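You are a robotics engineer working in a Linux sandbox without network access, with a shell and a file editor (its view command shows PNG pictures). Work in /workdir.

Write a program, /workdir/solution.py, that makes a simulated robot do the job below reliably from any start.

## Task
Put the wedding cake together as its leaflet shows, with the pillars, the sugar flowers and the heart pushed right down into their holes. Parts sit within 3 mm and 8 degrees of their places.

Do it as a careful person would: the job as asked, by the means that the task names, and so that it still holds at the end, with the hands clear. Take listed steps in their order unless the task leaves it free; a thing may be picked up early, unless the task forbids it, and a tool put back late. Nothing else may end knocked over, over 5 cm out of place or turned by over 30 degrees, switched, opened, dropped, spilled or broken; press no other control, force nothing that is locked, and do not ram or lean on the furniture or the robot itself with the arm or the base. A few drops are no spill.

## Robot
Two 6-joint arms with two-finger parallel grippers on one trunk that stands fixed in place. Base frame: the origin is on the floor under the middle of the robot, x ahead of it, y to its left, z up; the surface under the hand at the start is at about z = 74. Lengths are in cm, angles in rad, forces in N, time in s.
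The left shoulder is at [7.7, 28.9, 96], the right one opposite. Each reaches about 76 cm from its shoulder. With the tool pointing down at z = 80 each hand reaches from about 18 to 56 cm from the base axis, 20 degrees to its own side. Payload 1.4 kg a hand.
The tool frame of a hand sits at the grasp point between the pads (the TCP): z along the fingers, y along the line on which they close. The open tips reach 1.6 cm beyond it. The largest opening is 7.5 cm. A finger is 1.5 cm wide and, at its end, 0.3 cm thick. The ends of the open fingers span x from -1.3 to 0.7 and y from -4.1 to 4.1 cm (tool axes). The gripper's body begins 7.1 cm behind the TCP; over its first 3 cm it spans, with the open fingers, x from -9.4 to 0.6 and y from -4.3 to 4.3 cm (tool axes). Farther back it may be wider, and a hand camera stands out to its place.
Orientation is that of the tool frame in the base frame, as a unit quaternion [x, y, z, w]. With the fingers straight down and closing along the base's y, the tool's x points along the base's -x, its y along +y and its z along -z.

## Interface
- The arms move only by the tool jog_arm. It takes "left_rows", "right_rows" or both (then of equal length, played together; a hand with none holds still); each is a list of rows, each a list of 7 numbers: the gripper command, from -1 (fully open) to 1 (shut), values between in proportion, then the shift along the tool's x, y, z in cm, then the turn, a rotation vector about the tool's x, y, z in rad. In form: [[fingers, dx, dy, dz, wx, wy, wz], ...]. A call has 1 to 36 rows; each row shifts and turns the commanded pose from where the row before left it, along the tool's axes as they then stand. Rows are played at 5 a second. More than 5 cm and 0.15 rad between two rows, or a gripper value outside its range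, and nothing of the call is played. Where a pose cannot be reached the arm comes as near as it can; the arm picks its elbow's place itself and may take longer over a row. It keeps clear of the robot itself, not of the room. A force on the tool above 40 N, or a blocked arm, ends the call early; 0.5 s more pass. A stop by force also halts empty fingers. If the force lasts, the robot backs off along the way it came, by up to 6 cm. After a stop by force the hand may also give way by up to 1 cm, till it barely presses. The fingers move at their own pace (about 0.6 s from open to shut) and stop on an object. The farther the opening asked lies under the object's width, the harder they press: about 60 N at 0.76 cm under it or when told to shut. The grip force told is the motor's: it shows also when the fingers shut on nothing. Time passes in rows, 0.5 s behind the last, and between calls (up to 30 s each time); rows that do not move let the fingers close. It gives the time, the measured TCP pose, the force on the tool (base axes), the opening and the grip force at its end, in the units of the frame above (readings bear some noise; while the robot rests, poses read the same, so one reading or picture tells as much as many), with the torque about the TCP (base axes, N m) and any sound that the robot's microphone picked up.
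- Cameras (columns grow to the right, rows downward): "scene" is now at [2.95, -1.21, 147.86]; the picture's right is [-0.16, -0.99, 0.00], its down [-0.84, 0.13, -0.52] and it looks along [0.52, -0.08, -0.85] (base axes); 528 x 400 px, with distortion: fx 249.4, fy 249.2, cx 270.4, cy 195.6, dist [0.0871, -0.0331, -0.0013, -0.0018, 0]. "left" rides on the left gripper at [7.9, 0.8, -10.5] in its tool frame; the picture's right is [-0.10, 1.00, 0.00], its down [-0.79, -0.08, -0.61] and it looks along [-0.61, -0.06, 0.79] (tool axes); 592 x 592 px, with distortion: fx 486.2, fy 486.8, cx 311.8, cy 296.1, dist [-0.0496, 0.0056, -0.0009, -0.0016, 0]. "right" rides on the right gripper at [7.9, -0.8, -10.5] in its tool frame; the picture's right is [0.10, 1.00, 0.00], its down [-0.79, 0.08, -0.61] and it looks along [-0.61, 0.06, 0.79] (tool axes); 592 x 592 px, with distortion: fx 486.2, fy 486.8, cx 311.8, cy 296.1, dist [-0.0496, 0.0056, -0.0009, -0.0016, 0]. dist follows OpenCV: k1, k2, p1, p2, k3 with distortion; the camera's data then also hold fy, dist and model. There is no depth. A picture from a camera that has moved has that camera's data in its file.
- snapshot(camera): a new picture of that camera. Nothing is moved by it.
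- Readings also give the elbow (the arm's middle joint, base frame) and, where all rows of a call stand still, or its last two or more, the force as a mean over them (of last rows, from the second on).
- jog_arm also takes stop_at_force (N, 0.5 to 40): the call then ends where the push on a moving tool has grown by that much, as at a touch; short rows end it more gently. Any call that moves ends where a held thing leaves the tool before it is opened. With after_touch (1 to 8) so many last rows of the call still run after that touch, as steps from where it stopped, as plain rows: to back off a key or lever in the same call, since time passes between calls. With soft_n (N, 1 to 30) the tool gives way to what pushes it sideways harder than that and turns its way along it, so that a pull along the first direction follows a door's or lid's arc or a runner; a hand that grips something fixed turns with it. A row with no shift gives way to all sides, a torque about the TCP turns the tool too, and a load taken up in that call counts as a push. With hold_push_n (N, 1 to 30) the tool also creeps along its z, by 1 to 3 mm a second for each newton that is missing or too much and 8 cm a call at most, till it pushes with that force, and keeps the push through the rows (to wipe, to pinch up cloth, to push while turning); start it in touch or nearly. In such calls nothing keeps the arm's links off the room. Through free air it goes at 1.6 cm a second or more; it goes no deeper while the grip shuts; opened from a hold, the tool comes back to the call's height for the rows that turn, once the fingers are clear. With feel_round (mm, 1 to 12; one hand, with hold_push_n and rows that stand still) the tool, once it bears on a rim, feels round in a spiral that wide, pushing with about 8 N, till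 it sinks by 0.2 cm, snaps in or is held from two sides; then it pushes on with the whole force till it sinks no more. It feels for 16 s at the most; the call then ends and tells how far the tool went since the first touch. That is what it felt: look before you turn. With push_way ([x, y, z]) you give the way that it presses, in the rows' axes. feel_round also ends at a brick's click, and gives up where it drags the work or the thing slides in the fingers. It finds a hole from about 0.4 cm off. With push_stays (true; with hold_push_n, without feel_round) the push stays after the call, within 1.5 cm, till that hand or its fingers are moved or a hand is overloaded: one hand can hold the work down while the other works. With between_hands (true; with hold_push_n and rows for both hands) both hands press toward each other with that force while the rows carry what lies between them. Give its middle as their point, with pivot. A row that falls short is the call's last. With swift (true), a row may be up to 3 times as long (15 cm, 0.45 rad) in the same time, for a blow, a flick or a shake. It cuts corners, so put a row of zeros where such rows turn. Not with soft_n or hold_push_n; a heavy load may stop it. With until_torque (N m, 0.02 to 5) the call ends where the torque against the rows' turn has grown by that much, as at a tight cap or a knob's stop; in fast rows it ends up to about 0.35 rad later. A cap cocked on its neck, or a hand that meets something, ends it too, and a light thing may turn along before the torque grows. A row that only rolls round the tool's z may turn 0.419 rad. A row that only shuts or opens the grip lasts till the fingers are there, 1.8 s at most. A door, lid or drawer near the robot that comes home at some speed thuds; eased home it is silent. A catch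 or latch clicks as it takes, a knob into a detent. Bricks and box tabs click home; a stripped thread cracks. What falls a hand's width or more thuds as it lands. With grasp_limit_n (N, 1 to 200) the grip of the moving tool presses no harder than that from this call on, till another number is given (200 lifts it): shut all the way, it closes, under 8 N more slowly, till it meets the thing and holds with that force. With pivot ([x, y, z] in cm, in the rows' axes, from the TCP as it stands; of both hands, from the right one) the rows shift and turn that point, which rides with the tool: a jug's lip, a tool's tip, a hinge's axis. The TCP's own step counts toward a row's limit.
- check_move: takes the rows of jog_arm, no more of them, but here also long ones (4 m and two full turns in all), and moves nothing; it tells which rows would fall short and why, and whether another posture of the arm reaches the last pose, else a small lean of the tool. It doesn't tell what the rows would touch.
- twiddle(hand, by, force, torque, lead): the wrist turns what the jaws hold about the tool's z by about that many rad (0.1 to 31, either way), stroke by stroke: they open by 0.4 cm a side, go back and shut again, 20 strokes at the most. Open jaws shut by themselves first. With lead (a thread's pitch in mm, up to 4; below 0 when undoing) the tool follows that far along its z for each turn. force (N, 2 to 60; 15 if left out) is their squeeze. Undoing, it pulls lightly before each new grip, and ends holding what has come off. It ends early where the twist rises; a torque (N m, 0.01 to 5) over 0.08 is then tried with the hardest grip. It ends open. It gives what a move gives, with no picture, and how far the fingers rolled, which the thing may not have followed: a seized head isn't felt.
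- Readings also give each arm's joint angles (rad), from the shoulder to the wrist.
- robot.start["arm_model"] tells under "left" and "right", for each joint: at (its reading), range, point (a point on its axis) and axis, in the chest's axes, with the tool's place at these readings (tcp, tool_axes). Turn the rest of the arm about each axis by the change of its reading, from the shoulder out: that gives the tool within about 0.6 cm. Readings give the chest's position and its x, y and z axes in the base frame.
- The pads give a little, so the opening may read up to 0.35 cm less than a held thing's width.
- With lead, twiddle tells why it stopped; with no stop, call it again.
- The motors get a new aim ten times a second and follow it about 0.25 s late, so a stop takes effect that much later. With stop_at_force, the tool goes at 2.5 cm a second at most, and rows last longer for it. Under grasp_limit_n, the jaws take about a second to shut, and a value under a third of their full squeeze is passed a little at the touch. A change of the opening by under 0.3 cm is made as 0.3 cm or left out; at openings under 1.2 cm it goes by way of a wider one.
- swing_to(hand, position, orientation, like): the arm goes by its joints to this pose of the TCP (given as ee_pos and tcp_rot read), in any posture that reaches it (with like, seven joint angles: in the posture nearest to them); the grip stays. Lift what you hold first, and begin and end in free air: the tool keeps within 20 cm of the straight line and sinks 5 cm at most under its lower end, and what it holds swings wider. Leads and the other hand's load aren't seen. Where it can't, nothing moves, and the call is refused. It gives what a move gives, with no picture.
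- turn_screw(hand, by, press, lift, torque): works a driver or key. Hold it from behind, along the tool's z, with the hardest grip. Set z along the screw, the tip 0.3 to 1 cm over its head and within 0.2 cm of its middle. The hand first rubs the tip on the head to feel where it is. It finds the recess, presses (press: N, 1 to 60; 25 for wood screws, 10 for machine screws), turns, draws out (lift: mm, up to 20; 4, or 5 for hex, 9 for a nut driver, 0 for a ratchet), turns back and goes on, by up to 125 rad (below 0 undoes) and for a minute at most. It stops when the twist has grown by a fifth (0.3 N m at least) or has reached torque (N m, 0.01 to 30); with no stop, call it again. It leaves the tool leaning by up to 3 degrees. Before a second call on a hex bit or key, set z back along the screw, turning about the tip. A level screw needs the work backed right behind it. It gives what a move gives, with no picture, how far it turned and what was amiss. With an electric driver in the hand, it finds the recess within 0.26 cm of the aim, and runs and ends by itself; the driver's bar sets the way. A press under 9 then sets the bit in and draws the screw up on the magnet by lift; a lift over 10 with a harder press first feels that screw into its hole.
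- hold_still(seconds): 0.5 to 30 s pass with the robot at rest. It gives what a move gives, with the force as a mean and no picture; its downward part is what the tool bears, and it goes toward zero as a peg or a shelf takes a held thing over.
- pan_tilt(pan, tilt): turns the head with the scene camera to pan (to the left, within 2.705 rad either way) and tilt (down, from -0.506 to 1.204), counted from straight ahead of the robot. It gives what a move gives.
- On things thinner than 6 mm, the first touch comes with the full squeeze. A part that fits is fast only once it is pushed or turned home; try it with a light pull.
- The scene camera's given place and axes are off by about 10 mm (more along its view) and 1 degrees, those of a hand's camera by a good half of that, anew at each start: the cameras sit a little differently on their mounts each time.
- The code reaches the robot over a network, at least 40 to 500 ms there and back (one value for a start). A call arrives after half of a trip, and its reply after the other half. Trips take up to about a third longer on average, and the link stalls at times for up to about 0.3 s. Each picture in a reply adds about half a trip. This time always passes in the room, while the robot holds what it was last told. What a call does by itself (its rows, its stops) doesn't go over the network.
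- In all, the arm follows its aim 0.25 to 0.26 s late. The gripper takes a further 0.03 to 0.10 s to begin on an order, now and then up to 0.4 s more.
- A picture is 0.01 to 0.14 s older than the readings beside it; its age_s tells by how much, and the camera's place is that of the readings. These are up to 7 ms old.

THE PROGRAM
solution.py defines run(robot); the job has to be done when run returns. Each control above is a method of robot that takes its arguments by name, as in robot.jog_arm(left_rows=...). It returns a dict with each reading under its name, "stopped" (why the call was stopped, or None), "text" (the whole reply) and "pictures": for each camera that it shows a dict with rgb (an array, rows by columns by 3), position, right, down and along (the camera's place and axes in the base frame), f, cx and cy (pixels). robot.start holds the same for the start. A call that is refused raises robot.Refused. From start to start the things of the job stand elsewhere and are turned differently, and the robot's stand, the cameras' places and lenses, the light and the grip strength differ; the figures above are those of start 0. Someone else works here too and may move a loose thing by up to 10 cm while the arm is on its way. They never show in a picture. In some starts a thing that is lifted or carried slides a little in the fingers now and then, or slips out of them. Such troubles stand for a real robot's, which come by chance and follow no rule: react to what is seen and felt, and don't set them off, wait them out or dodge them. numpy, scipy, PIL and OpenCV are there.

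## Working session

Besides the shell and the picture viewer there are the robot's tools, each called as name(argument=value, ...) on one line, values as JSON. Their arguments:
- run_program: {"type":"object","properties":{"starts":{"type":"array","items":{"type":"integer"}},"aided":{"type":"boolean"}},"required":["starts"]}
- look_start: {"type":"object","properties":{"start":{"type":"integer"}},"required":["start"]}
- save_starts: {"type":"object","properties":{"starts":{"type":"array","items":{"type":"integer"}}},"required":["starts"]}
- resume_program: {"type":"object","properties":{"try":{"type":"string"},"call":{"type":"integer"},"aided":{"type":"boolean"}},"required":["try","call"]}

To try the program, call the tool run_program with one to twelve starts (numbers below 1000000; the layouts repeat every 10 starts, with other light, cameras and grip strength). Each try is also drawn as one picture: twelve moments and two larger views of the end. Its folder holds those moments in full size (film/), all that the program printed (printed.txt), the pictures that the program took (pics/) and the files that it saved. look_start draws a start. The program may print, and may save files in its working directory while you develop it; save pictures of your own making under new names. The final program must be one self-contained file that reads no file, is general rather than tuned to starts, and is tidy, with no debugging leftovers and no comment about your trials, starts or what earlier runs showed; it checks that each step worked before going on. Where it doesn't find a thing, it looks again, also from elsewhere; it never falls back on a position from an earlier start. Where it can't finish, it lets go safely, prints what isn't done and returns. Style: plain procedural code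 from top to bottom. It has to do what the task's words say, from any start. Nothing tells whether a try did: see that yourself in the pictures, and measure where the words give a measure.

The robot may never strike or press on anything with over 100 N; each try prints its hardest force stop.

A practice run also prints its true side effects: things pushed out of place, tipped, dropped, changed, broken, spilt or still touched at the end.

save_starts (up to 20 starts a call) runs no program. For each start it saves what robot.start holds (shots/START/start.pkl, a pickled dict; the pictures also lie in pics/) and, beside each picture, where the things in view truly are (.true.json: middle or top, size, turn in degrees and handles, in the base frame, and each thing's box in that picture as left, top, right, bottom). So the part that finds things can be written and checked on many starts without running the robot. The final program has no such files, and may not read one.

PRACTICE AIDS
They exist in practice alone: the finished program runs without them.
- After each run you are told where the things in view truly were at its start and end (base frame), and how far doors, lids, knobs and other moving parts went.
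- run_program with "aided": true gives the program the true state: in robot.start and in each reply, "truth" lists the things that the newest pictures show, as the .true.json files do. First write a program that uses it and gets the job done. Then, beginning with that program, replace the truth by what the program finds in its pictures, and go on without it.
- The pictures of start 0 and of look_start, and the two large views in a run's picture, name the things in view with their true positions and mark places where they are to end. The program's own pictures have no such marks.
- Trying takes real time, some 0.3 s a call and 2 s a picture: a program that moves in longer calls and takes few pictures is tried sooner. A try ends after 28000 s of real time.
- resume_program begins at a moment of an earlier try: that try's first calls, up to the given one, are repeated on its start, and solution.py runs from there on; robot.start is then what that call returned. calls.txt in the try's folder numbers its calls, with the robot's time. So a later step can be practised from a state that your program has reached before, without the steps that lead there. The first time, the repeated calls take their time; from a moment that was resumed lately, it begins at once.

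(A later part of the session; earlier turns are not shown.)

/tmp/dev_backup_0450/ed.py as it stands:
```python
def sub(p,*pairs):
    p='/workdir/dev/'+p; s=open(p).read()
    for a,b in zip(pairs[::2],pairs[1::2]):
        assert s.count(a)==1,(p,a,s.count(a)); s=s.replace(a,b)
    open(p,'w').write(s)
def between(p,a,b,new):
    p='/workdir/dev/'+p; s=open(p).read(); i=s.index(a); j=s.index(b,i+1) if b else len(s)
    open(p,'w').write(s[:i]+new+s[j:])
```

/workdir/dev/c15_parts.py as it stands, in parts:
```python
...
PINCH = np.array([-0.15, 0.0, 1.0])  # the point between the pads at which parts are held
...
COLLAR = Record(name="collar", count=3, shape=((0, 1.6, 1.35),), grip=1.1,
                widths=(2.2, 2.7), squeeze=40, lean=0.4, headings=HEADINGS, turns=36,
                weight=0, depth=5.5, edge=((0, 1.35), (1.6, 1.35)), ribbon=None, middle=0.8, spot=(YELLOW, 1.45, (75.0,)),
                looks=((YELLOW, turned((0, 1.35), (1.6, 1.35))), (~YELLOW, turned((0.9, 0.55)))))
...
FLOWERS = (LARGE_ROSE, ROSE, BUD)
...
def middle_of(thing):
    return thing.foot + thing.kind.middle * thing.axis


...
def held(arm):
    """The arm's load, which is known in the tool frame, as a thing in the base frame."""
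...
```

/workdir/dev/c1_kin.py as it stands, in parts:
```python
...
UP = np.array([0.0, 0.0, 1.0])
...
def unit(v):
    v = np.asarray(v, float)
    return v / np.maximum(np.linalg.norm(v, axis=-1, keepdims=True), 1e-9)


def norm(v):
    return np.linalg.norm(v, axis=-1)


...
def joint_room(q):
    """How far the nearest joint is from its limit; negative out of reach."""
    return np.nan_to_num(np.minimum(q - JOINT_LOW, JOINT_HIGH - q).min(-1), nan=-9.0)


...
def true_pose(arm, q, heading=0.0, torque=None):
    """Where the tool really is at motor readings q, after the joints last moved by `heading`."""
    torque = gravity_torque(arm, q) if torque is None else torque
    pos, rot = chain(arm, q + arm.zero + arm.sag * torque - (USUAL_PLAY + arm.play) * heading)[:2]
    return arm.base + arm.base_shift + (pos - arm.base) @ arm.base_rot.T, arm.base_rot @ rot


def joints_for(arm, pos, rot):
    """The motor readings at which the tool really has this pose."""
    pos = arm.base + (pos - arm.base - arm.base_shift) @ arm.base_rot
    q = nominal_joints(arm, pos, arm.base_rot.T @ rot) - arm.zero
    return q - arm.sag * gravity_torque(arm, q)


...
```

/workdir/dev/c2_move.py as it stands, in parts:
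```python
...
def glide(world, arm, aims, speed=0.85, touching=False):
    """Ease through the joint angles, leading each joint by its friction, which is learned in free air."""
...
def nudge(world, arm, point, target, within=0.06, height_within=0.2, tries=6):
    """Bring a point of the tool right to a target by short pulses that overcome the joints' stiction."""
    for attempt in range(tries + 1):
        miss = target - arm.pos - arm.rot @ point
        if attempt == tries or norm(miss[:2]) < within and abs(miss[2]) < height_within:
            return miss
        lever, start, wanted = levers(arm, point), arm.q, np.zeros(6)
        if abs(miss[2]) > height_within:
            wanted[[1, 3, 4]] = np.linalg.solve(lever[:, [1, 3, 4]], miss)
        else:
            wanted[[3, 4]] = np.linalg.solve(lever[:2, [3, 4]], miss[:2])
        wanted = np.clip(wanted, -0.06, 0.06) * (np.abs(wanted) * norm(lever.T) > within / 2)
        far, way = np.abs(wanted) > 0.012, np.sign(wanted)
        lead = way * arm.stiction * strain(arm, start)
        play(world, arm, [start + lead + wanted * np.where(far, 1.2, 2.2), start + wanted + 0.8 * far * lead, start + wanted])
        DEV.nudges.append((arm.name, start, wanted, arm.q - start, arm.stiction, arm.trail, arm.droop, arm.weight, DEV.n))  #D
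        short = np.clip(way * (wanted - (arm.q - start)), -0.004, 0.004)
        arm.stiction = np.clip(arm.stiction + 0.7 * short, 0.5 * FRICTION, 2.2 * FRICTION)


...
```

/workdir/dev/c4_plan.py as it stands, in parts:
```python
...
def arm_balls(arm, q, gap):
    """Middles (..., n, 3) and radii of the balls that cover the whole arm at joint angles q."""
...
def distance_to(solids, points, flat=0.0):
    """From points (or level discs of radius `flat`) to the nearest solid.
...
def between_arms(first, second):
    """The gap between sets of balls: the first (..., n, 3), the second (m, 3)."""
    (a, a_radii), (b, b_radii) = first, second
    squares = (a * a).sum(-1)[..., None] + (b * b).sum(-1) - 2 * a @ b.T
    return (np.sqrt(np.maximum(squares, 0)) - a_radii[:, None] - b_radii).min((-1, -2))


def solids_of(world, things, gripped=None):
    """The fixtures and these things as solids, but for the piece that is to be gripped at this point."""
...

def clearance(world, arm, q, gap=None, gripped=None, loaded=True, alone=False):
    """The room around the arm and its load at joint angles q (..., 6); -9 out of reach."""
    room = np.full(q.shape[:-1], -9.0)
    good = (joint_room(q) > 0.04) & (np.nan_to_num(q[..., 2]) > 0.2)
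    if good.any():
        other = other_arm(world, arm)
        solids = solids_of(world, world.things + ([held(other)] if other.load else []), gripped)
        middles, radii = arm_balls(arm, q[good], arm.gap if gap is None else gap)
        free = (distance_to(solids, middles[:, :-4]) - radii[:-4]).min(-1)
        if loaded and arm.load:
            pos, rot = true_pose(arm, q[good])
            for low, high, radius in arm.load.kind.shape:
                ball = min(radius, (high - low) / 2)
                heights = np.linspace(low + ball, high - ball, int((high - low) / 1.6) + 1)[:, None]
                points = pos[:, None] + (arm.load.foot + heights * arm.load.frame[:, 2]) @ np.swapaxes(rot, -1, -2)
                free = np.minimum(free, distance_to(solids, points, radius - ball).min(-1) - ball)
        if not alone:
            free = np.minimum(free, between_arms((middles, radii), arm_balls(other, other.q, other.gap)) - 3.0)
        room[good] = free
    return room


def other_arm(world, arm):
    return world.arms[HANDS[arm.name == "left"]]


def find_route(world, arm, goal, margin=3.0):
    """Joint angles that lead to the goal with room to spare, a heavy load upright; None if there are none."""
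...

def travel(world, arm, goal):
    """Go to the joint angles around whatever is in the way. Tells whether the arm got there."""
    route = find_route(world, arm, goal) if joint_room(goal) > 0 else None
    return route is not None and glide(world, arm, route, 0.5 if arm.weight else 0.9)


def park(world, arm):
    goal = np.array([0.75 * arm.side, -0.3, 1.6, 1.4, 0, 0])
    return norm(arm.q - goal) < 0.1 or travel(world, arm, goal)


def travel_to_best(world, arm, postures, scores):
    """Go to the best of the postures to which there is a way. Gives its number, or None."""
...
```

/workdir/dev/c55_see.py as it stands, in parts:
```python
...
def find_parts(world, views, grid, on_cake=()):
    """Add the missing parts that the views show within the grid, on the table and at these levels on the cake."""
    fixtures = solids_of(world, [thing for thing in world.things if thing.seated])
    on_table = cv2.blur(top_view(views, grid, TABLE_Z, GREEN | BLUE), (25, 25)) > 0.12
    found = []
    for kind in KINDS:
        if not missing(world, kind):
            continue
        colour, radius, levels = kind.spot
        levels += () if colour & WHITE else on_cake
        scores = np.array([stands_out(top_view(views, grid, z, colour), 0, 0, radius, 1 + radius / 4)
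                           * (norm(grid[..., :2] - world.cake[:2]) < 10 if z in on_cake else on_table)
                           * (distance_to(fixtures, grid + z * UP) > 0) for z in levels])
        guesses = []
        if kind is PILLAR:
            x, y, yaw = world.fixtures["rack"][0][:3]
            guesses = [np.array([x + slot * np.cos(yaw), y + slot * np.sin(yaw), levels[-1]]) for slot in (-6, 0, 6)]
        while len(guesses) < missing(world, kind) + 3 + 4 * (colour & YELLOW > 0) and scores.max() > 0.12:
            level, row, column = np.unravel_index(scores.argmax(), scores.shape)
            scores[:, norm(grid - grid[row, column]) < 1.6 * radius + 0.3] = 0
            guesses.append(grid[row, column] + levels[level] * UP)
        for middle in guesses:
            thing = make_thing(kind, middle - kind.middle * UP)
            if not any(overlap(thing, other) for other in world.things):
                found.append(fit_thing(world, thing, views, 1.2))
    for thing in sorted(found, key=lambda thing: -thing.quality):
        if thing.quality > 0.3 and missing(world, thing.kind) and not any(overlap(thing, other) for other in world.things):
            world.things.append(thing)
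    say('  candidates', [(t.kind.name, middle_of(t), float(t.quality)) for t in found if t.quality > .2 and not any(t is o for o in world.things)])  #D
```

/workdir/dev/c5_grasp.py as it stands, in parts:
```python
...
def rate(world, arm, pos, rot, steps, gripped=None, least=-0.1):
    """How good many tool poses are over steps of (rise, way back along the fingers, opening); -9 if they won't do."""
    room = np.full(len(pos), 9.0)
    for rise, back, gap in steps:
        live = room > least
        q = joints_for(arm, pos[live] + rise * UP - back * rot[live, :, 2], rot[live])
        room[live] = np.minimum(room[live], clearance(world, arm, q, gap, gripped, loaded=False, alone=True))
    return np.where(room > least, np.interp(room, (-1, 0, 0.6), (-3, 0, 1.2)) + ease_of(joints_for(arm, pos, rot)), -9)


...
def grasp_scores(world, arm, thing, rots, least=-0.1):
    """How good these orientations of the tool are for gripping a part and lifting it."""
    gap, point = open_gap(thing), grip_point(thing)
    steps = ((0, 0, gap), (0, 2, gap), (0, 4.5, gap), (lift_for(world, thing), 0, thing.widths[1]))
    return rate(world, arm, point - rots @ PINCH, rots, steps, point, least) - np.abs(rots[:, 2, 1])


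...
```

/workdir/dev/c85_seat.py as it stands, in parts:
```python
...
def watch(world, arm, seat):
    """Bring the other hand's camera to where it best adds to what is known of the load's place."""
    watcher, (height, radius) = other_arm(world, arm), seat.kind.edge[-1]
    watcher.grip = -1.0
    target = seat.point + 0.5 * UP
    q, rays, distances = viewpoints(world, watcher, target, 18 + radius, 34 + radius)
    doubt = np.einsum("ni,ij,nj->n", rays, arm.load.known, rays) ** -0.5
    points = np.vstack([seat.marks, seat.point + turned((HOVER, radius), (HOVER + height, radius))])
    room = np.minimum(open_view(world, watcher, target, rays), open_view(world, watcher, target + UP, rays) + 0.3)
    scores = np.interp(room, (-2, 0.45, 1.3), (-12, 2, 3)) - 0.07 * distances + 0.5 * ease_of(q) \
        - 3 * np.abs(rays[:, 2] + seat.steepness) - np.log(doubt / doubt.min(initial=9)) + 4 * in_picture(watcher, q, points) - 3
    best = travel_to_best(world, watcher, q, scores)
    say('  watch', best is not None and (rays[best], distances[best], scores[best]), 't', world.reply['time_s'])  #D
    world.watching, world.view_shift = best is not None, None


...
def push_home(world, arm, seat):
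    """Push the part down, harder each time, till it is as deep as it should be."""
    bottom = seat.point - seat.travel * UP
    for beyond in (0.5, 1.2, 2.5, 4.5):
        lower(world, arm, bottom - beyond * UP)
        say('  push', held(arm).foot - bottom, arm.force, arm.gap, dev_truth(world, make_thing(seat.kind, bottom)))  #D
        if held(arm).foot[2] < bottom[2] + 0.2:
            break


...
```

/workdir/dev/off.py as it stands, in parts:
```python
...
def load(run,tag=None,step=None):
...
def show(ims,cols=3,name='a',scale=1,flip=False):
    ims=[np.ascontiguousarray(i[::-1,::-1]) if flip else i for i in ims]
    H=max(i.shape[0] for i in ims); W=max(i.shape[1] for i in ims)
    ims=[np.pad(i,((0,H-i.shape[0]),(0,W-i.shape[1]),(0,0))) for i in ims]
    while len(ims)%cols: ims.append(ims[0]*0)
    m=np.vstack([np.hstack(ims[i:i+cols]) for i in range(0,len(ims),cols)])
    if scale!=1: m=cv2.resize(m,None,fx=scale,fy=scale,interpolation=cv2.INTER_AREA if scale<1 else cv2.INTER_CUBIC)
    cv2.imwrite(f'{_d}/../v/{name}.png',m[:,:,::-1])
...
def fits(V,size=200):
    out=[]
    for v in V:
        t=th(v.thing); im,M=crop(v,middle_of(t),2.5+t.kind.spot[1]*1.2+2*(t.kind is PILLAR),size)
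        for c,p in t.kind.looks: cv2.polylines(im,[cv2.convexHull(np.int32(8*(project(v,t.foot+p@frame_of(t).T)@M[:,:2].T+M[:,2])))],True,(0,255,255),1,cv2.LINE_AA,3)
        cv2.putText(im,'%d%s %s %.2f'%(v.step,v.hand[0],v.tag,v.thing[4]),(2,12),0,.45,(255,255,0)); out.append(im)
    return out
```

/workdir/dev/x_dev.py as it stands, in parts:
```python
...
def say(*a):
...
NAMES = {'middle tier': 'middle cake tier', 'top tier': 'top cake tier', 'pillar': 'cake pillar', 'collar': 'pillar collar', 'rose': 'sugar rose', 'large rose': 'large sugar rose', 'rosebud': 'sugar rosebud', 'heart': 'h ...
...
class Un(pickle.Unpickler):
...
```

```bash
cd /workdir; tail -32 runs/045_start40/log.txt | cut -c1-190; cat dev/c1_kin.py | sed -n 1,158p | grep -v '^$' | head -130
```

```text
    sight r [.00 -.06 -.08] 0.19 moved [-.01 -.02 -.05] tip [.20 -.29 1.14] axis [.12 -.20 .97]
    sight l [-.05 -.20 .16] 0.13 moved [.01 .01 .00] tip [.21 -.29 1.14] axis [.14 -.18 .97]
   aim 1 miss [-.00 -.04 .00] twist [.03 -.03 -.00] doubt 0.03 (T [-.22 -.18 -.02] tilt 14 yaw 179.00)
  sunk [.06 -.26 -.10] (T [.00 -.61 .00] tilt 14 yaw 179.00)
  tipped [.01 -.14 -1.78] [3.50 1.80 -.70] (T [-.31 .03 .08] tilt 1 yaw 180.00)
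  push [.01 -.07 -.51] [-2.90 -1.00 -.80] 2.61 (T [-.20 -.11 -.50] tilt 2 yaw 180.00)
  TRY 0 [.01 -.07 -3.51] IN 2.61 t 663.20
  quality 0.47 1.00
  SITS [.17 -.07 .25] (T [.00 -.11 .00] tilt 0 yaw 180.00)
RESULT 4 collar True
=== CHECKPOINT 5 call 329 t 667.10 cpu 51.57
FETCH collar [50.90 .84 87.70] left:[-9.20 1.80 2.00 1.90 1.70 1.60 1.40 1.30] right:[-9.20 -9.00 2.00 1.80 1.60 1.50 1.30 1.20]
  inspect left None was [37.38 23.70 74.77] 
  FIND AGAIN collar [37.38 23.70 74.77] 1
CRASH                                    ~~~~~^^^^^^
  File "solution.py", line 1876, in place
    arm = fetch(world, seat)
  File "solution.py", line 1538, in fetch
    find_again(world, kind, middle_of(plan.thing))
    ~~~~~~~~~~^^^^^^^^^^^^^^^^^^^^^^^^^^^^^^^^^^^^
  File "solution.py", line 1222, in find_again
    find_parts(world, scan(world, places, 32), grid_around(*near[:2], 16, 16), on_cake)
    ~~~~~~~~~~^^^^^^^^^^^^^^^^^^^^^^^^^^^^^^^^^^^^^^^^^^^^^^^^^^^^^^^^^^^^^^^^^^^^^^^^^
  File "solution.py", line 1071, in find_parts
    on_table = cv2.blur(top_view(views, grid, TABLE_Z, GREEN | BLUE), (25, 25)) > 0.12
               ~~~~~~~~^^^^^^^^^^^^^^^^^^^^^^^^^^^^^^^^^^^^^^^^^^^^^^^^^^^^^^^^
cv2.error: OpenCV(4.12.0) :-1: error: (-5:Bad argument) in function 'blur'
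> Overload resolution failed:
>  - src is not a numpy array, neither a scalar
>  - Expected Ptr<cv::UMat> for argument 'src'


from itertools import combinations
from types import SimpleNamespace as Record
import cv2
import numpy as np
from scipy.optimize import least_squares
from scipy.spatial.transform import Rotation
# Lengths are in cm, angles in rad, forces in N.
HANDS = ("left", "right")
UP = np.array([0.0, 0.0, 1.0])
TABLE_Z = 74.0
HEADINGS = np.radians(np.arange(0, 360, 10.0))
# The arm: shoulder offset, upper arm, forearm, wrist link, and the TCP as seen from the wrist.
SHOULDER, UPPER_ARM, FOREARM, WRIST = 2.0, 26.4, 25.225, 7.4
TOOL = np.array([4.4, 0.0, 16.63])
ELBOW_BEND = 0.2402
JOINT_LOW = np.array([-2.4, -1.535, 0.0, -1.296, -1.536, -2.059])
JOINT_HIGH = np.array([2.4, 2.059, 2.814, 1.776, 1.536, 2.059])
STIFFNESS = np.array([80.0, 80.0, 80.0, 10.0, 10.0, 10.0])
FRICTION = np.array([0.006, 0.021, 0.012, 0.014, 0.013, 0.012])  # how far a joint trails its command
DROOP = np.array([0, 0, 0.005, 0, 0, 0])  # and how far it hangs below it
FINGERTIP = np.array([0.48, 3.97, 1.6])
# The errors that calibration finds for each arm: name, count and expected size.
ERRORS = (("cam_shift", [0.7] * 3), ("cam_turn", [0.01] * 3), ("zero", [0.006, 0.008, 0.007, 0.045, 0.03, 0.045]),
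          ("sag", [1e-6, 0.003, 0.004, 0.006, 0.006, 1e-6]), ("play", [0.001] * 6),
          ("base_shift", [0.25] * 3), ("base_turn", [0.004] * 2))
ERROR_SIZE = np.concatenate([size for _, size in ERRORS])
USUAL_PLAY = np.array([0.0024, 0.0014, 0.0006, 0.0009, 0.001, 0.002])
def unit(v):
    v = np.asarray(v, float)
    return v / np.maximum(np.linalg.norm(v, axis=-1, keepdims=True), 1e-9)
def norm(v):
    return np.linalg.norm(v, axis=-1)
def turn(axis, angle):
    """Rotation matrices about the x (0), y (1) or z (2) axis."""
    angle = np.asarray(angle, float)
    i, j = (axis + 1) % 3, (axis + 2) % 3
    m = np.zeros(angle.shape + (3, 3))
    m[..., axis, axis] = 1
    m[..., i, i] = m[..., j, j] = np.cos(angle)
    m[..., j, i] = np.sin(angle)
    m[..., i, j] = -m[..., j, i]
    return m
def rotation(vector):
    return Rotation.from_rotvec(vector).as_matrix()
def rotvec(matrix):
    return Rotation.from_matrix(matrix).as_rotvec()
def apply(matrices, vectors):
    return (matrices @ np.asarray(vectors, float)[..., None])[..., 0]
def leaning(heading, lean, roll=0.0):
    """The tool pointing down, tipped by `lean` toward the compass direction `heading`."""
    return turn(2, heading) @ turn(1, np.pi - np.asarray(lean)) @ turn(2, roll)
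def chain(arm, q):
    """Nominal tool pose, joint points and joint axes for joint angles q (..., 6)."""
    r1 = turn(2, q[..., 0])
    r2 = r1 @ turn(1, q[..., 1])
    r3 = r2 @ turn(1, q[..., 2])
    r4 = r3 @ turn(1, q[..., 3])
    rot = r4 @ turn(0, q[..., 4]) @ turn(2, q[..., 5])
    shoulder = arm.base + SHOULDER * r1[..., 0]
    elbow = shoulder + UPPER_ARM * r2[..., 2]
    knuckle = elbow + FOREARM * r3[..., 2]
    wrist = knuckle + WRIST * r4[..., 2]
    points = np.stack([arm.base + 0 * wrist, shoulder, elbow, knuckle, wrist, wrist], -2)
    axes = np.stack([r1[..., 2], r1[..., 1], r1[..., 1], r1[..., 1], r4[..., 0], rot[..., 2]], -2)
    return wrist + rot @ TOOL, rot, points, axes
def nominal_joints(arm, pos, rot):
    """Joint angles for nominal tool poses; NaN where the arm is too short."""
    w = pos - rot @ TOOL - arm.base
    q0 = np.arctan2(w[..., 1], w[..., 0])
    m = turn(2, -q0) @ rot
    pitch = (np.arctan2(m[..., 0, 2], m[..., 2, 2]) + 1) % (2 * np.pi) - 1
    r = np.hypot(w[..., 0], w[..., 1]) - SHOULDER - WRIST * np.sin(pitch)
    z = w[..., 2] - WRIST * np.cos(pitch)
    c = (r * r + z * z - UPPER_ARM ** 2 - FOREARM ** 2) / (2 * UPPER_ARM * FOREARM)
    q2 = np.where(np.abs(c) <= 1.003, np.arccos(np.clip(c, -1, 1)), np.nan)
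    q1 = np.arctan2(r, z) - np.arctan2(FOREARM * np.sin(q2), UPPER_ARM + FOREARM * np.cos(q2))
    return np.stack([q0, q1, q2, pitch - q1 - q2, np.arcsin(np.clip(-m[..., 1, 2], -1, 1)),
                     np.arctan2(m[..., 1, 0], m[..., 1, 1])], -1)
def joint_room(q):
    """How far the nearest joint is from its limit; negative out of reach."""
    return np.nan_to_num(np.minimum(q - JOINT_LOW, JOINT_HIGH - q).min(-1), nan=-9.0)
def weight_torque(points, axes, middle, weight):
    """The torque (N m) on each joint from a weight that hangs at `middle`."""
    lever = middle[..., None, :] - points
    return 0.01 * weight * (lever[..., 0] * axes[..., 1] - lever[..., 1] * axes[..., 0])
def gravity_torque(arm, q):
    pos, rot, points, axes = chain(arm, q)
    middles = [(points[..., i, :] + points[..., i + 1, :]) / 2 for i in (1, 2, 3)]
    middles += [points[..., 4, :] + reach * rot[..., 2] for reach in (1.0, 6.5)] + [pos]
    return sum((np.arange(6) <= link + 1) * weight_torque(points, axes, middle, weight)
               for link, (weight, middle) in enumerate(zip((12.8, 8.8, 4.4, 3.4, 7.8, arm.weight), middles)))
def set_errors(arm, values):
    arm.errors = values
    parts = np.split(values, np.cumsum([len(size) for _, size in ERRORS])[:-1])
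    for (name, _), part in zip(ERRORS, parts):
        setattr(arm, name, part)
    arm.base_rot = rotation([*arm.base_turn, 0])
    arm.cam_pos = arm.mount_pos + arm.cam_shift
    arm.cam_rot = arm.mount_rot @ rotation(arm.cam_turn)
def true_pose(arm, q, heading=0.0, torque=None):
    """Where the tool really is at motor readings q, after the joints last moved by `heading`."""
    torque = gravity_torque(arm, q) if torque is None else torque
    pos, rot = chain(arm, q + arm.zero + arm.sag * torque - (USUAL_PLAY + arm.play) * heading)[:2]
    return arm.base + arm.base_shift + (pos - arm.base) @ arm.base_rot.T, arm.base_rot @ rot
def joints_for(arm, pos, rot):
    """The motor readings at which the tool really has this pose."""
    pos = arm.base + (pos - arm.base - arm.base_shift) @ arm.base_rot
    q = nominal_joints(arm, pos, arm.base_rot.T @ rot) - arm.zero
    return q - arm.sag * gravity_torque(arm, q)
def make_arm(start, hand):
    side = 1 if hand == "left" else -1
    along = unit([-0.609, -0.0597 * side, 0.791])
    right = unit(np.cross(np.cross(along, [-0.0977 * side, 0.9952, 0]), along))
    first, second = start["arm_model"][hand]["point"][:2]
    arm = Record(name=hand, side=side, base=np.array([*first[:2], second[2]]) + start["chest position"],
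                 mount_pos=np.array([7.92, 0.79 * side, -10.47]),
                 mount_rot=np.column_stack([right, np.cross(along, right), along]),
                 q=None, heading=np.zeros(6), grip=-1.0, sights=[], tips=None, load=None, weight=0.0,
                 stiction=FRICTION, trail=FRICTION, droop=DROOP)
    set_errors(arm, np.zeros(len(ERROR_SIZE)))
    return arm
```

```bash
cd /workdir; grep -h -B3 -A1 '^!!' runs/045_start46/log.txt | cut -c1-260 | head -24; echo; grep -h '^!!' runs/045_start4[0-57-9]/log.txt | cut -c1-220; echo; grep -h ' push ' runs/045_*/log.txt | awk '{print $4}' | tr -d ']' | tr '\n' ' '
```

```text
   aim 1 miss [-.03 .02 .00] twist [-.02 -.02 .00] doubt 0.03 (T [-.01 -.02 -.07] tilt 14 yaw 109.00)
  sunk [.17 .23 -.05] (T [.40 .41 -.10] tilt 14 yaw 109.00)
  tipped [.03 .16 -1.75] [-1.10 .50 -.80] (T [-.05 -.16 .05] tilt 0 yaw 107.00)
!! jog_arm 557.10 None ['left hand out of reach, approached as far as the arm can: row 1 (row 1: the arm would meet the other arm; short by 1.8 cm and 0.035 rad)']
  push [.02 .13 1.23] [-.80 .20 -.70] 2.54 (T [.00 .01 1.30] tilt 0 yaw 107.00)
!! jog_arm 558.10 None ['left hand out of reach, approached as far as the arm can: row 1 (row 1: the arm would meet the other arm; short by 1.6 cm and 0.017 rad)']
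  push [.04 .11 1.23] [1.20 -1.70 .40] 2.54 (T [.00 .01 1.30] tilt 0 yaw 107.00)
!! jog_arm 559.20 None ['left hand out of reach, approached as far as the arm can: row 1 (row 1: the arm would meet the other arm; short by 1.7 cm and 0.017 rad)']
  push [.03 .12 1.23] [2.80 -.50 .30] 2.54 (T [.00 .01 1.30] tilt 0 yaw 107.00)
!! jog_arm 560.30 None ['left hand out of reach, approached as far as the arm can: row 1 (row 1: the arm would meet the other arm; short by 1.6 cm and 0.017 rad)']
  push [.03 .12 1.22] [2.30 -1.10 -.60] 2.54 (T [.00 .01 1.30] tilt 0 yaw 107.00)

!! jog_arm 885.50 stopped in row 13 (left hand): the force on the tool passed its limit at 51 N (the reading ['stopped in row 13 (left hand): the force on the tool passed its limit at 51 N (the readings are from after th
!! jog_arm 1171.80 None ['heard: thud']
!! jog_arm 1378.10 None ['heard: thud, thud']
!! jog_arm 1382.50 None ['heard: thud, thud, thud']
!! jog_arm 1541.50 None ['heard: thud']
!! jog_arm 1711.50 stopped in row 10 (right hand): the force on the tool passed its limit at 40 N (the readin ['stopped in row 10 (right hand): the force on the tool passed its limit at 40 N (the readings are from after 
!! jog_arm 2244.20 None ["left hand out of reach, approached as far as the arm can: row 1 (row 1: the arm can't take that pose from this posture; short by 0.5 cm and 0.017 rad)"]
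!! jog_arm 2767.30 stopped in row 5 (left hand): the force on the tool passed its limit at 44 N (the readings ['stopped in row 5 (left hand): the force on the tool passed its limit at 44 N (the readings are from after th

.17 1.83 .91 -.08 1.78 -.22 2.68 1.43 -.15 -.51 -.07 2.23 -.20 .93 -.19 -.10 -.61 -.58 -.40 -.07 -.12 -.04 .56 .48 .25 -.95 -.27 -.06 -.08 .65 .43 -.32 .77 -.14 .34 -.18 -.60 -.43 -.61 .33 .09 -.05 .58 .39 -.01 .11 -.18 .01 .90 .08 -.08 1.01 -.17 1.66 1.66 1.50 1.38 -.47 1.63 1.61 1.57 1.46 .59 .33 -.34 .61 -.00 .10 .10 .09 -.08 .67 .08 .06 1.70 .56 -.33 .89 -.08 -.13 1.69 1.69 -2.49 1.66 1.64 1.51 -3.48 1.62 1.63 -2.46 .10 -.09 .73 .59 .16 .73 .07 -.03 -.15 2.37 -.29 -.17 1.23 1.23 1.23 1.22 -.40 -.39 -.03 -.18 -.02 -.13 -.08 .36 .13 -.07 .74 .55 -.01 .43 .18 1.61 .57 .09 -.04 -.09 -.06 1.55 1.48 -2.66 1.59 1.60 -2.37 .01 -.04 .15 .82 .62 -.70 -.07 .18 .35 .27 .02 -.10 -.10 1.80 -.20 -.08 1.60 -1.89 -.62 .02 -.04 .09 -.09 -.11 -.08 
```

```bash
cd /workdir; for d in runs/045_*; do awk -v d=${d: -2} '/CHECKPOINT/{n=$3} / push /{z=$4; gsub(/\]/,"",z); s=s" "z"("$7")"} /TRY/{if(s!="" && split(s,a," ")>2) print d,n,s; s=""}' $d/log.txt; done; grep -B6 -A8 'push .* 1.66\]' runs/045_start43/log.txt runs/045_start42/log.txt | cut -c24-200 | head -30
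```

```text
40 1  1.83(6.80]) .91(6.20]) -.08(9.10])
40 3  2.68(8.40]) 1.43(5.30]) -.15(6.40])
41 10  .56(2.50]) .48(2.90]) .25(4.10]) -.95(5.50])
42 1  .65(2.60]) .43(4.30]) -.32(10.50])
42 9  .58(5.00]) .39(5.20]) -.01(6.40])
43 4  1.66(7.60]) 1.66(9.90]) 1.50(12.90]) 1.38(19.60])
43 6  1.63(5.60]) 1.61(8.30]) 1.57(12.20]) 1.46(18.50])
43 7  .59(2.70]) .33(2.80]) -.34(6.50])
45 1  1.70(6.10]) .56(4.30]) -.33(8.30])
45 4  1.69(7.20]) 1.69(10.70]) -2.49(.80])
45 5  1.66(10.40]) 1.64(12.90]) 1.51(18.00]) -3.48(3.90])
45 6  1.62(9.10]) 1.63(10.20]) -2.46(-.20])
45 9  .73(4.10]) .59(7.10]) .16(9.60])
46 4  1.23(-.70]) 1.23(.40]) 1.23(.30]) 1.22(-.60])
48 0  .74(1.50]) .55(-.10]) -.01(3.00])
48 1  1.61(5.90]) .57(4.10]) .09(7.80])
48 5  1.55(7.60]) 1.48(7.20]) -2.66(-.40])
48 6  1.59(7.90]) 1.60(9.40]) -2.37(-.30])
48 10  .82(5.40]) .62(6.40]) -.70(3.10])
49 0  .35(2.60]) .27(5.40]) .02(11.30])
t-   aim 1 miss [.16 -.00 .00] twist [.02 .01 -.00] doubt 0.06 (T [.05 -.09 -.11] tilt 13 yaw -19.00)
t-    sight r None 0.19 moved [-.05 .06 .01] tip [.23 -.25 .99] axis [.12 -.19 .97]
t-    sight l [-.03 -.03 .07] 0.14 moved [.07 -.03 .05] tip [.27 -.26 1.01] axis [.11 -.19 .98]
t-   aim 2 miss [.05 -.02 .00] twist [.02 .01 .00] doubt 0.07 (T [.04 -.09 -.09] tilt 13 yaw -19.00)
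t-  sunk [.27 -.20 -.06] (T [.40 -.40 -.20] tilt 14 yaw -19.00)
t-  tipped [.22 .09 -1.15] [-.10 .60 1.30] (T [-.12 .02 -.05] tilt 1 yaw -19.00)
t:  push [.26 .15 1.66] [-.50 -.50 7.60] 2.57 (T [.10 .10 1.80] tilt 1 yaw -19.00)
t:  push [.30 .11 1.66] [-1.10 -1.70 9.90] 2.57 (T [.10 .10 1.80] tilt 2 yaw -19.00)
t-  push [.45 .13 1.50] [-3.00 -2.00 12.90] 2.57 (T [.20 .10 1.70] tilt 1 yaw -18.00)
t-  push [.54 .18 1.38] [-5.50 -3.80 19.60] 2.57 (T [.30 .10 1.70] tilt 1 yaw -17.00)
t-  TRY 0 [.54 .18 -1.62] IN 2.57 t 601.20
t-  quality 0.52 1.00
t-  SITS [-.07 -.11 .16] (T [-.10 .00 .00] tilt 0 yaw 91.00)
t-RESULT 4 collar True
t-=== CHECKPOINT 5 call 316 t 604.60 cpu 45.94
t-FETCH collar [43.17 -1.38 87.70] left:[1.70 2.10 2.00 1.90 1.70 1.60 1.50 1.30] right:[1.90 2.00 2.00 1.80 1.60 1.50 1.30 1.20]
```

```bash
cd /workdir; awk '/CHECKPOINT 12/{f=1} f' runs/045_start42/log.txt | cut -c1-200 | head -24; echo; awk '/CHECKPOINT 11/{f=1} f' runs/045_start46/log.txt | cut -c1-200 | head -16; grep -h 'at grip' runs/045_*/log.txt | awk '{gsub(/[\[\]]/,""); if ($3*$3+$4*$4+$5*$5>.06) print}' | cut -c1-70
```

```text
=== CHECKPOINT 12 call 719 t 1334.50 cpu 95.18
FETCH rose [38.13 -8.99 82.20] left:[-9.30 1.70 1.70 1.60 1.40 1.30 1.20 -9.70] right:[1.70 1.70 1.80 1.60 1.40 1.30 1.10 -9.70]
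  inspect right (rose [50.85 -49.41 78.39] [.00 .00 -1.00] 0.00 0.35) was [50.69 -49.30 75.07] (T [.09 .18 .01] tilt 180 yaw 26.00)
  plan 3.28 1 right1 t 1356.50
  last look [-.15 -.01 -.03] 0.45 1.00
  last look [.04 -.09 -.00] 0.51 1.00
  at grip [.05 -1.88 4.17] [-4.40 1.80 9.30]
  inspect right (rose [50.83 -49.72 78.41] [.00 .00 -1.00] 0.00 0.40) was [50.73 -49.50 75.00] (T [.31 .39 -.01] tilt 180 yaw 26.00)
  plan 3.33 1 right1 t 1387.50
  last look [-.10 .17 .01] 0.47 1.00
  last look [.12 -.11 .01] 0.53 1.00
  at grip [-.01 -.94 2.82] [-5.20 .10 11.70]
  inspect right (rose [50.81 -49.60 78.38] [.00 .00 -1.00] 0.00 0.41) was [50.85 -49.66 75.08] (T [.33 .28 .02] tilt 180 yaw 26.00)
  plan 3.37 1 right1 t 1426.30
  last look [-.02 .03 -.00] 0.46 1.00
  last look [.11 -.05 .01] 0.52 1.00
  at grip [-.02 -.63 2.23] [-4.90 1.10 11.60]
  inspect right (rose [50.82 -49.74 78.40] [.00 .00 -1.00] 0.00 0.41) was [50.90 -49.62 75.04] (T [.32 .41 -.00] tilt 180 yaw 26.00)
  plan 3.35 1 right1 t 1460.40
  last look [.03 .09 .02] 0.48 1.00
  last look [.02 -.00 .00] 0.54 1.00
  at grip [-.04 -.40 1.62] [-4.70 2.90 9.80]
  inspect right (rose [50.82 -49.59 78.40] [.00 .00 -1.00] 0.00 0.35) was [50.87 -49.65 75.07] (T [.31 .27 .00] tilt 180 yaw 26.00)
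  plan 3.33 1 right1 t 1495.20

=== CHECKPOINT 11 call 550 t 1081.60 cpu 78.30
FETCH rose [41.75 10.07 82.20] left:[1.70 1.70 1.80 1.60 1.40 1.30 1.20 1.00] right:[-9.30 1.60 1.80 1.60 1.40 1.30 1.10 1.10]
  inspect left (rose [28.19 -16.39 73.99] [.00 .00 1.00] 0.00 0.44) was [28.68 -15.96 77.04] (T [-.43 1.10 -.89] tilt 87 yaw -121.00)
  plan 3.25 0 left t 1103.90
  last look [.40 .26 -.28] 0.35 1.00
  last look [.07 .08 -.06] 0.30 1.00
  at grip [.40 .25 .81] [.30 -.20 3.00]
  inspect left (rose [28.21 -15.43 73.93] [.00 .00 1.00] 0.00 0.35) was [28.65 -16.04 77.01] (T [-.46 .14 -.83] tilt 87 yaw -121.00)
  plan 3.36 0 left t 1139.20
  last look [.34 -.53 -.25] 0.35 1.00
  last look [.01 -.09 -.01] 0.29 1.00
  at grip [.33 .22 .84] [-3.10 5.00 1.70]
  inspect left (rose [28.24 -16.40 73.98] [.00 .00 1.00] 0.00 0.45) was [28.56 -16.05 77.02] (T [-.48 1.11 -.88] tilt 87 yaw -121.00)
  plan 3.24 0 left t 1174.70
  last look [.40 .30 -.26] 0.36 1.00
  last look [.05 .05 -.04] 0.31 1.00
  at grip -.07 .21 .16 -1.30 -.30 2.70
  at grip .12 .05 .24 -2.00 3.10 .80
  at grip -.01 -.01 .39 -2.40 1.70 1.70
  at grip .15 .34 .46 -.90 -1.10 .70
  at grip .00 -.33 .46 -1.50 .20 1.10
  at grip .61 .02 2.07 -6.10 3.60 18.00
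  at grip .19 .23 .99 -6.00 3.60 15.20
  at grip .05 -1.88 4.17 -4.40 1.80 9.30
  at grip -.01 -.94 2.82 -5.20 .10 11.70
  at grip -.02 -.63 2.23 -4.90 1.10 11.60
  at grip -.04 -.40 1.62 -4.70 2.90 9.80
  at grip .03 -.28 1.23 -3.20 .10 7.50
  at grip .21 -.51 1.38 -3.50 3.10 6.80
  at grip -.02 -.50 1.63 -5.40 .30 10.80
  at grip .06 -.47 1.30 -4.00 1.20 8.80
  at grip -.12 -.62 1.79 -5.10 .60 12.40
  at grip .09 -.13 .23 .70 .30 1.20
  at grip -.55 .15 .45 1.10 1.00 .60
  at grip .12 -.19 1.05 -1.40 -1.00 6.60
  at grip -.25 -.11 .13 -1.20 .00 -.60
  at grip .41 .08 .72 -.20 -1.90 2.50
  at grip .03 .20 .54 2.10 .20 2.90
  at grip .40 .25 .81 .30 -.20 3.00
  at grip .33 .22 .84 -3.10 5.00 1.70
  at grip .22 -.46 .87 -1.50 .20 .40
  at grip .25 -.45 .82 -3.10 6.10 -.70
  at grip .27 -.16 .91 -3.20 5.20 .60
  at grip -.24 -.01 -.69 .40 .10 -.30
  at grip .76 -.15 .64 -5.30 1.10 .20
  at grip .03 .06 -.33 1.80 -1.10 .20
  at grip .12 .02 .24 1.50 .80 -1.60
  at grip -1.20 -.25 .19 .00 1.40 1.10
  at grip -.33 -.02 .57 .20 3.70 2.20
  at grip .26 .16 .42 6.10 2.20 .90
```

```bash
cd /workdir; cp -r dev /tmp/dev_before_fixes; python3 - <<'E'
exec(open('/workdir/dev/ed.py').read())
between('c4_plan.py','def clearance(','def other_arm','''def clearance(world, arm, q, gap=None, gripped=None):
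    """The room around the arm and its load at joint angles q (..., 6); -9 out of reach.

    With a `gap` the room is that for working with the fingers so far apart: the load and the other arm
    don't count, and the room round the hand's body counts less.
    """
    room = np.full(q.shape[:-1], -9.0)
    good = (joint_room(q) > 0.04) & (np.nan_to_num(q[..., 2]) > 0.2)
    if good.any():
        other = other_arm(world, arm)
        solids = solids_of(world, world.things + ([held(other)] if other.load else []), gripped)
        middles, radii = arm_balls(arm, q[good], gap or max(arm.gap, 3.75 * (1 - arm.grip)))
        free = distance_to(solids, middles[:, :-4]) - radii[:-4]
        free = np.where(gap and radii[:-4] > 1.2, np.minimum(free - 0.3, 0.4 * free), free).min(-1)
        if arm.load and not gap:
            pos, rot = true_pose(arm, q[good])
            for low, high, radius in arm.load.kind.shape:
                ball = min(radius, (high - low) / 2)
                heights = np.linspace(low + ball, high - ball, int((high - low) / 1.6) + 1)[:, None]
                points = pos[:, None] + (arm.load.foot + heights * arm.load.frame[:, 2]) @ np.swapaxes(rot, -1, -2)
                free = np.minimum(free, distance_to(solids, points, radius - ball).min(-1) - ball)
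        if not gap:
            free = np.minimum(free, between_arms((middles, radii), arm_balls(other, other.q, other.gap)) - 3.0)
        room[good] = free
    return room


''')
between('c4_plan.py','def travel(world','def park','''def back_off(world, arm):
    """Leave a tight place, the fingers as they are, on the straight way that gains room soonest."""
    wanted, arm.grip = arm.grip, max(arm.grip, 1 - arm.gap / 3.75)
    ways = unit(world.random.normal(size=(200, 3)) + UP - arm.rot[:, 2])
    q = joints_for(arm, arm.pos + ways[:, None] * np.arange(1.0, 7)[:, None], arm.rot)
    way = q[np.minimum(clearance(world, arm, q), [0.6, 1, 2, 3, 3, 3]).sum(1).argmax()]
    say('  back off', arm.name, float(clearance(world, arm, arm.q)), clearance(world, arm, way))  #D
    if joint_room(way).min() > 0:
        glide(world, arm, way, 0.3)
    arm.grip = wanted


def travel(world, arm, goal):
    """Go to the joint angles around whatever is in the way. Tells whether the arm got there."""
    if not joint_room(goal) > 0:
        return False
    cramped = clearance(world, arm, arm.q) < 0.8
    route = None if cramped and not arm.load else find_route(world, arm, goal)
    if route is None and cramped:
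        back_off(world, arm)
        route = find_route(world, arm, goal)
    return route is not None and glide(world, arm, route, 0.5 if arm.weight else 0.9)


''')
sub('c5_grasp.py',', loaded=False, alone=True))','))',
 '''    return rate(world, arm, point - rots @ PINCH, rots, steps, point, least) - np.abs(rots[:, 2, 1])
''','''    scores = rate(world, arm, point - rots @ PINCH, rots, steps, point, least) - np.abs(rots[:, 2, 1])
    for place, rot in arm.failed:
        scores -= 2.5 * np.exp(-(norm(place - point) / 3) ** 2 - (norm(rots[:, :, 2] - rot[:, 2]) / 0.5) ** 2)
    return scores
''')
sub('c1_kin.py','sights=[], tips=None,','sights=[], failed=[], tips=None,')
sub('c2_move.py','''    for attempt in range(tries + 1):
        miss = target - arm.pos - arm.rot @ point
        if attempt == tries or norm(miss[:2]) < within and abs(miss[2]) < height_within:
''','''    worst = norm(target - arm.pos - arm.rot @ point) + 0.35
    for attempt in range(tries + 1):
        miss = target - arm.pos - arm.rot @ point
        if attempt == tries or norm(miss) > worst or norm(miss[:2]) < within and abs(miss[2]) < height_within:
''')
sub('c85_seat.py','''    for beyond in (0.5, 1.2, 2.5, 4.5):
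''','''    for beyond in (0.5,) if seat.kind is COLLAR else (0.5, 1.2, 2.5):
''','''    best = travel_to_best(world, watcher, q, scores)
''','''    middles, radii = arm_balls(arm, arm.q, arm.gap)
    in_the_way = between_arms(arm_balls(watcher, q, 7.5), (middles - (seat.travel + 2) * UP, radii)) < 5.5
    best = travel_to_best(world, watcher, q, scores - 4 * in_the_way)
''')
sub('c55_see.py','''    fixtures = solids_of(world, [thing for thing in world.things if thing.seated])
''','''    if not views:
        return
    fixtures = solids_of(world, [thing for thing in world.things if thing.seated])
''')
E
grep -n "clearance(" dev/c*.py | cut -c1-170; cat dev/mk10.py | head -40
```

```text
dev/c4_plan.py:69:def clearance(world, arm, q, gap=None, gripped=None):
dev/c4_plan.py:103:    (pos, rot), end_room = chain(arm, ends)[:2], clearance(world, arm, ends)
dev/c4_plan.py:124:        room = clearance(world, arm, way[2:])
dev/c4_plan.py:138:    way = q[np.minimum(clearance(world, arm, q), [0.6, 1, 2, 3, 3, 3]).sum(1).argmax()]
dev/c4_plan.py:139:    say('  back off', arm.name, float(clearance(world, arm, arm.q)), clearance(world, arm, way))  #D
dev/c4_plan.py:149:    cramped = clearance(world, arm, arm.q) < 0.8
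dev/c4_plan.py:184:    good = good[clearance(world, arm, q[good]) > 1.8]
dev/c5_grasp.py:26:        room[live] = np.minimum(room[live], clearance(world, arm, q, gap, gripped))
dev/c6_start.py:42:    q = q[(clearance(world, arm, q) > 2) & (joint_room(q) > 0.15) & (np.nan_to_num(q[:, 2]) > 0.4) & (rays[:, 2] < -0.55)]
import sys,subprocess
from concurrent.futures import ThreadPoolExecutor
code='''
exec(open('dev/mock.py').read())
import io,time
w=mock(layout(%d)); DEV.f=io.StringIO(); r=[]
for n in range(19):
    DEV.n=n; k=len(DEV.f.getvalue())
    try: ok=place(w,n)
    except Exception as e:
        import traceback; ok=False; print(traceback.format_exc()[-400:],file=DEV.f)
    L=DEV.f.getvalue()[k:]; P=[l.split() for l in L.split('\\n') if l.startswith('  plan')]
    r.append('%%d%%s%%s'%%(n,''.join(p[3].replace('eft','').replace('ight','') for p in P),'' if ok else '!FAIL')+'('+','.join(p[1][:3] for p in P)+')')
    if not ok: break
open('v/mock%d.log','w').write(DEV.f.getvalue())
print(%d,' '.join(r),'t',int(w.reply['time_s']),'cpu',int(time.process_time()))
'''
def go(i): 
    p=subprocess.run(['dev/o'],input=code%(i,i,i),text=True,capture_output=True,cwd='/workdir',env=dict(__import__('os').environ,OMP_NUM_THREADS='1',OPENBLAS_NUM_THREADS='1')); return p.stdout+p.stderr[-300:]
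for o in ThreadPoolExecutor(5).map(go,map(int,sys.argv[1:]) if sys.argv[1:] else range(10)): print(o.strip())
```

```bash
cd /workdir; cat > dev/ins.py <<'E'
def groups(run):
    V=load(run,'inspect'); G=[]
    for v in V:
        if G and G[-1][0].thing is not None and v.thing is not None and np.allclose(G[-1][0].thing[1],v.thing[1]): G[-1].append(v)
        else: G.append([v])
    return [g for g in G if g[0].thing]
def truth_of(g):
    t=th(g[0].thing); L=[u for v in g for u in v.truth if u['name']==NAMES[t.kind.name]]
    if not L: return None
    return min(L,key=lambda u:norm(np.array(u['centre'])+g[0].off-middle_of(t)))
def world_at(run,step):
    d=Un(open('/workdir/runs/%s/w%d.pkl'%(run,step),'rb')).load()[0]; w=Record(**d)
    for a in w.arms.values(): a.failed=[]
    return w
E
dev/o <<'E'
exec(open('/workdir/dev/ins.py').read())
import pickle
all=[]
for s in range(40,50):
    run='045_start%d'%s; out=[]
    for i,g in enumerate(groups(run)):
        t=th(g[0].thing)
        if t.kind not in FLOWERS: continue
        u=truth_of(g)
        if u is None: continue
        tilt=np.degrees(np.arccos(t.axis[2].clip(-1,1))); c=t.foot+t.axis*t.kind.shape[-1][1]/2
        e=np.array(u['centre'])+g[0].off-c
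        if u.get('tilt',0)>8 or tilt>8: out.append('%d:%s%d %d/%d q%.2f e%.1f'%(i,t.kind.name[0],g[0].step,tilt,u.get('tilt',0),g[0].thing[4],norm(e)))
    print(s,' | '.join(out))
E
```

```text
40 0:l0 85/87 q0.63 e0.3 | 1:l0 63/62 q0.62 e0.3
41 0:l0 180/180 q0.51 e0.3 | 1:l0 67/62 q0.59 e0.5 | 9:r8 180/180 q0.45 e0.3 | 11:r9 73/69 q0.56 e0.3 | 12:r10 180/180 q0.46 e0.4 | 13:r10 92/87 q0.66 e0.4 | 14:r11 141/139 q0.55 e0.3 | 15:r11 65/87 q0.59 e0.3 | 16:r11 92/87 q0.63 e0.5 | 17:r11 69/69 q0.69 e0.2 | 18:r12 125/125 q0.51 e0.2 | 19:r12 92/87 q0.64 e0.5
42 10:r10 90/87 q0.66 e0.4 | 11:r10 66/87 q0.54 e0.2 | 12:r10 0/69 q0.26 e2.4 | 13:r10 69/69 q0.62 e0.2 | 14:r11 148/139 q0.54 e0.4 | 15:r11 145/139 q0.53 e0.4 | 16:r11 141/139 q0.51 e0.5 | 17:r11 69/69 q0.71 e0.4 | 18:r12 180/180 q0.35 e0.2 | 19:r12 180/180 q0.40 e0.5 | 20:r12 180/180 q0.41 e0.4 | 21:r12 180/180 q0.41 e0.5 | 22:r12 180/180 q0.35 e0.4 | 23:r12 180/180 q0.37 e0.5 | 24:r12 180/180 q0.42 e0.3 | 25:r12 180/180 q0.40 e0.4 | 26:r12 63/180 q0.41 e1.1 | 27:r12 180/180 q0.44 e0.5
43 10:r9 68/69 q0.49 e0.6 | 11:r9 71/69 q0.60 e0.4 | 13:r11 148/139 q0.47 e0.4 | 14:r11 142/139 q0.50 e0.5 | 15:r11 89/87 q0.60 e0.3
44 0:l0 66/87 q0.60 e0.6
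45 0:l0 70/62 q0.58 e2.0 | 1:l0 66/62 q0.67 e0.4 | 12:r10 89/87 q0.67 e0.2 | 13:r11 81/0 q-0.13 e7.2
46 0:l0 65/62 q0.66 e0.3 | 8:r8 70/69 q0.60 e0.2 | 10:r9 0/87 q0.37 e1.0 | 11:r9 92/87 q0.62 e0.6 | 13:r11 0/87 q0.44 e1.5 | 14:r11 0/87 q0.35 e1.0 | 15:r11 0/87 q0.45 e1.5 | 16:r11 0/87 q0.39 e1.0 | 17:r11 0/87 q0.32 e1.3 | 18:r11 92/87 q0.45 e0.3 | 19:r11 70/69 q0.65 e0.3 | 20:r11 71/69 q0.65 e0.5 | 21:r12 89/87 q0.60 e0.2 | 22:r12 70/69 q0.67 e0.6
47 
48 0:l0 75/87 q0.61 e0.2 | 1:l0 66/62 q0.41 e1.8 | 12:r9 68/87 q-0.11 e2.1 | 13:r9 90/87 q0.66 e0.2 | 14:r10 69/69 q0.66 e0.2
49 9:r9 89/87 q0.61 e0.7 | 12:r11 177/180 q0.46 e1.0 | 13:r11 92/87 q0.66 e0.5 | 14:r12 92/87 q0.61 e0.7 | 15:r12 70/69 q0.68 e0.5
```

```bash
cd /workdir; dev/o <<'E'
exec(open('/workdir/dev/ins.py').read())
ims=[]
for s,i in ((41,15),(42,11),(44,0),(48,0),(46,10),(46,13),(42,12),(42,26)):
    g=groups('045_start%d'%s)[i]; f=fits(g,190); ims+=f+[f[0]*0]*(3-len(f))
show(ims,6)
E
```

```text
(no output)
```

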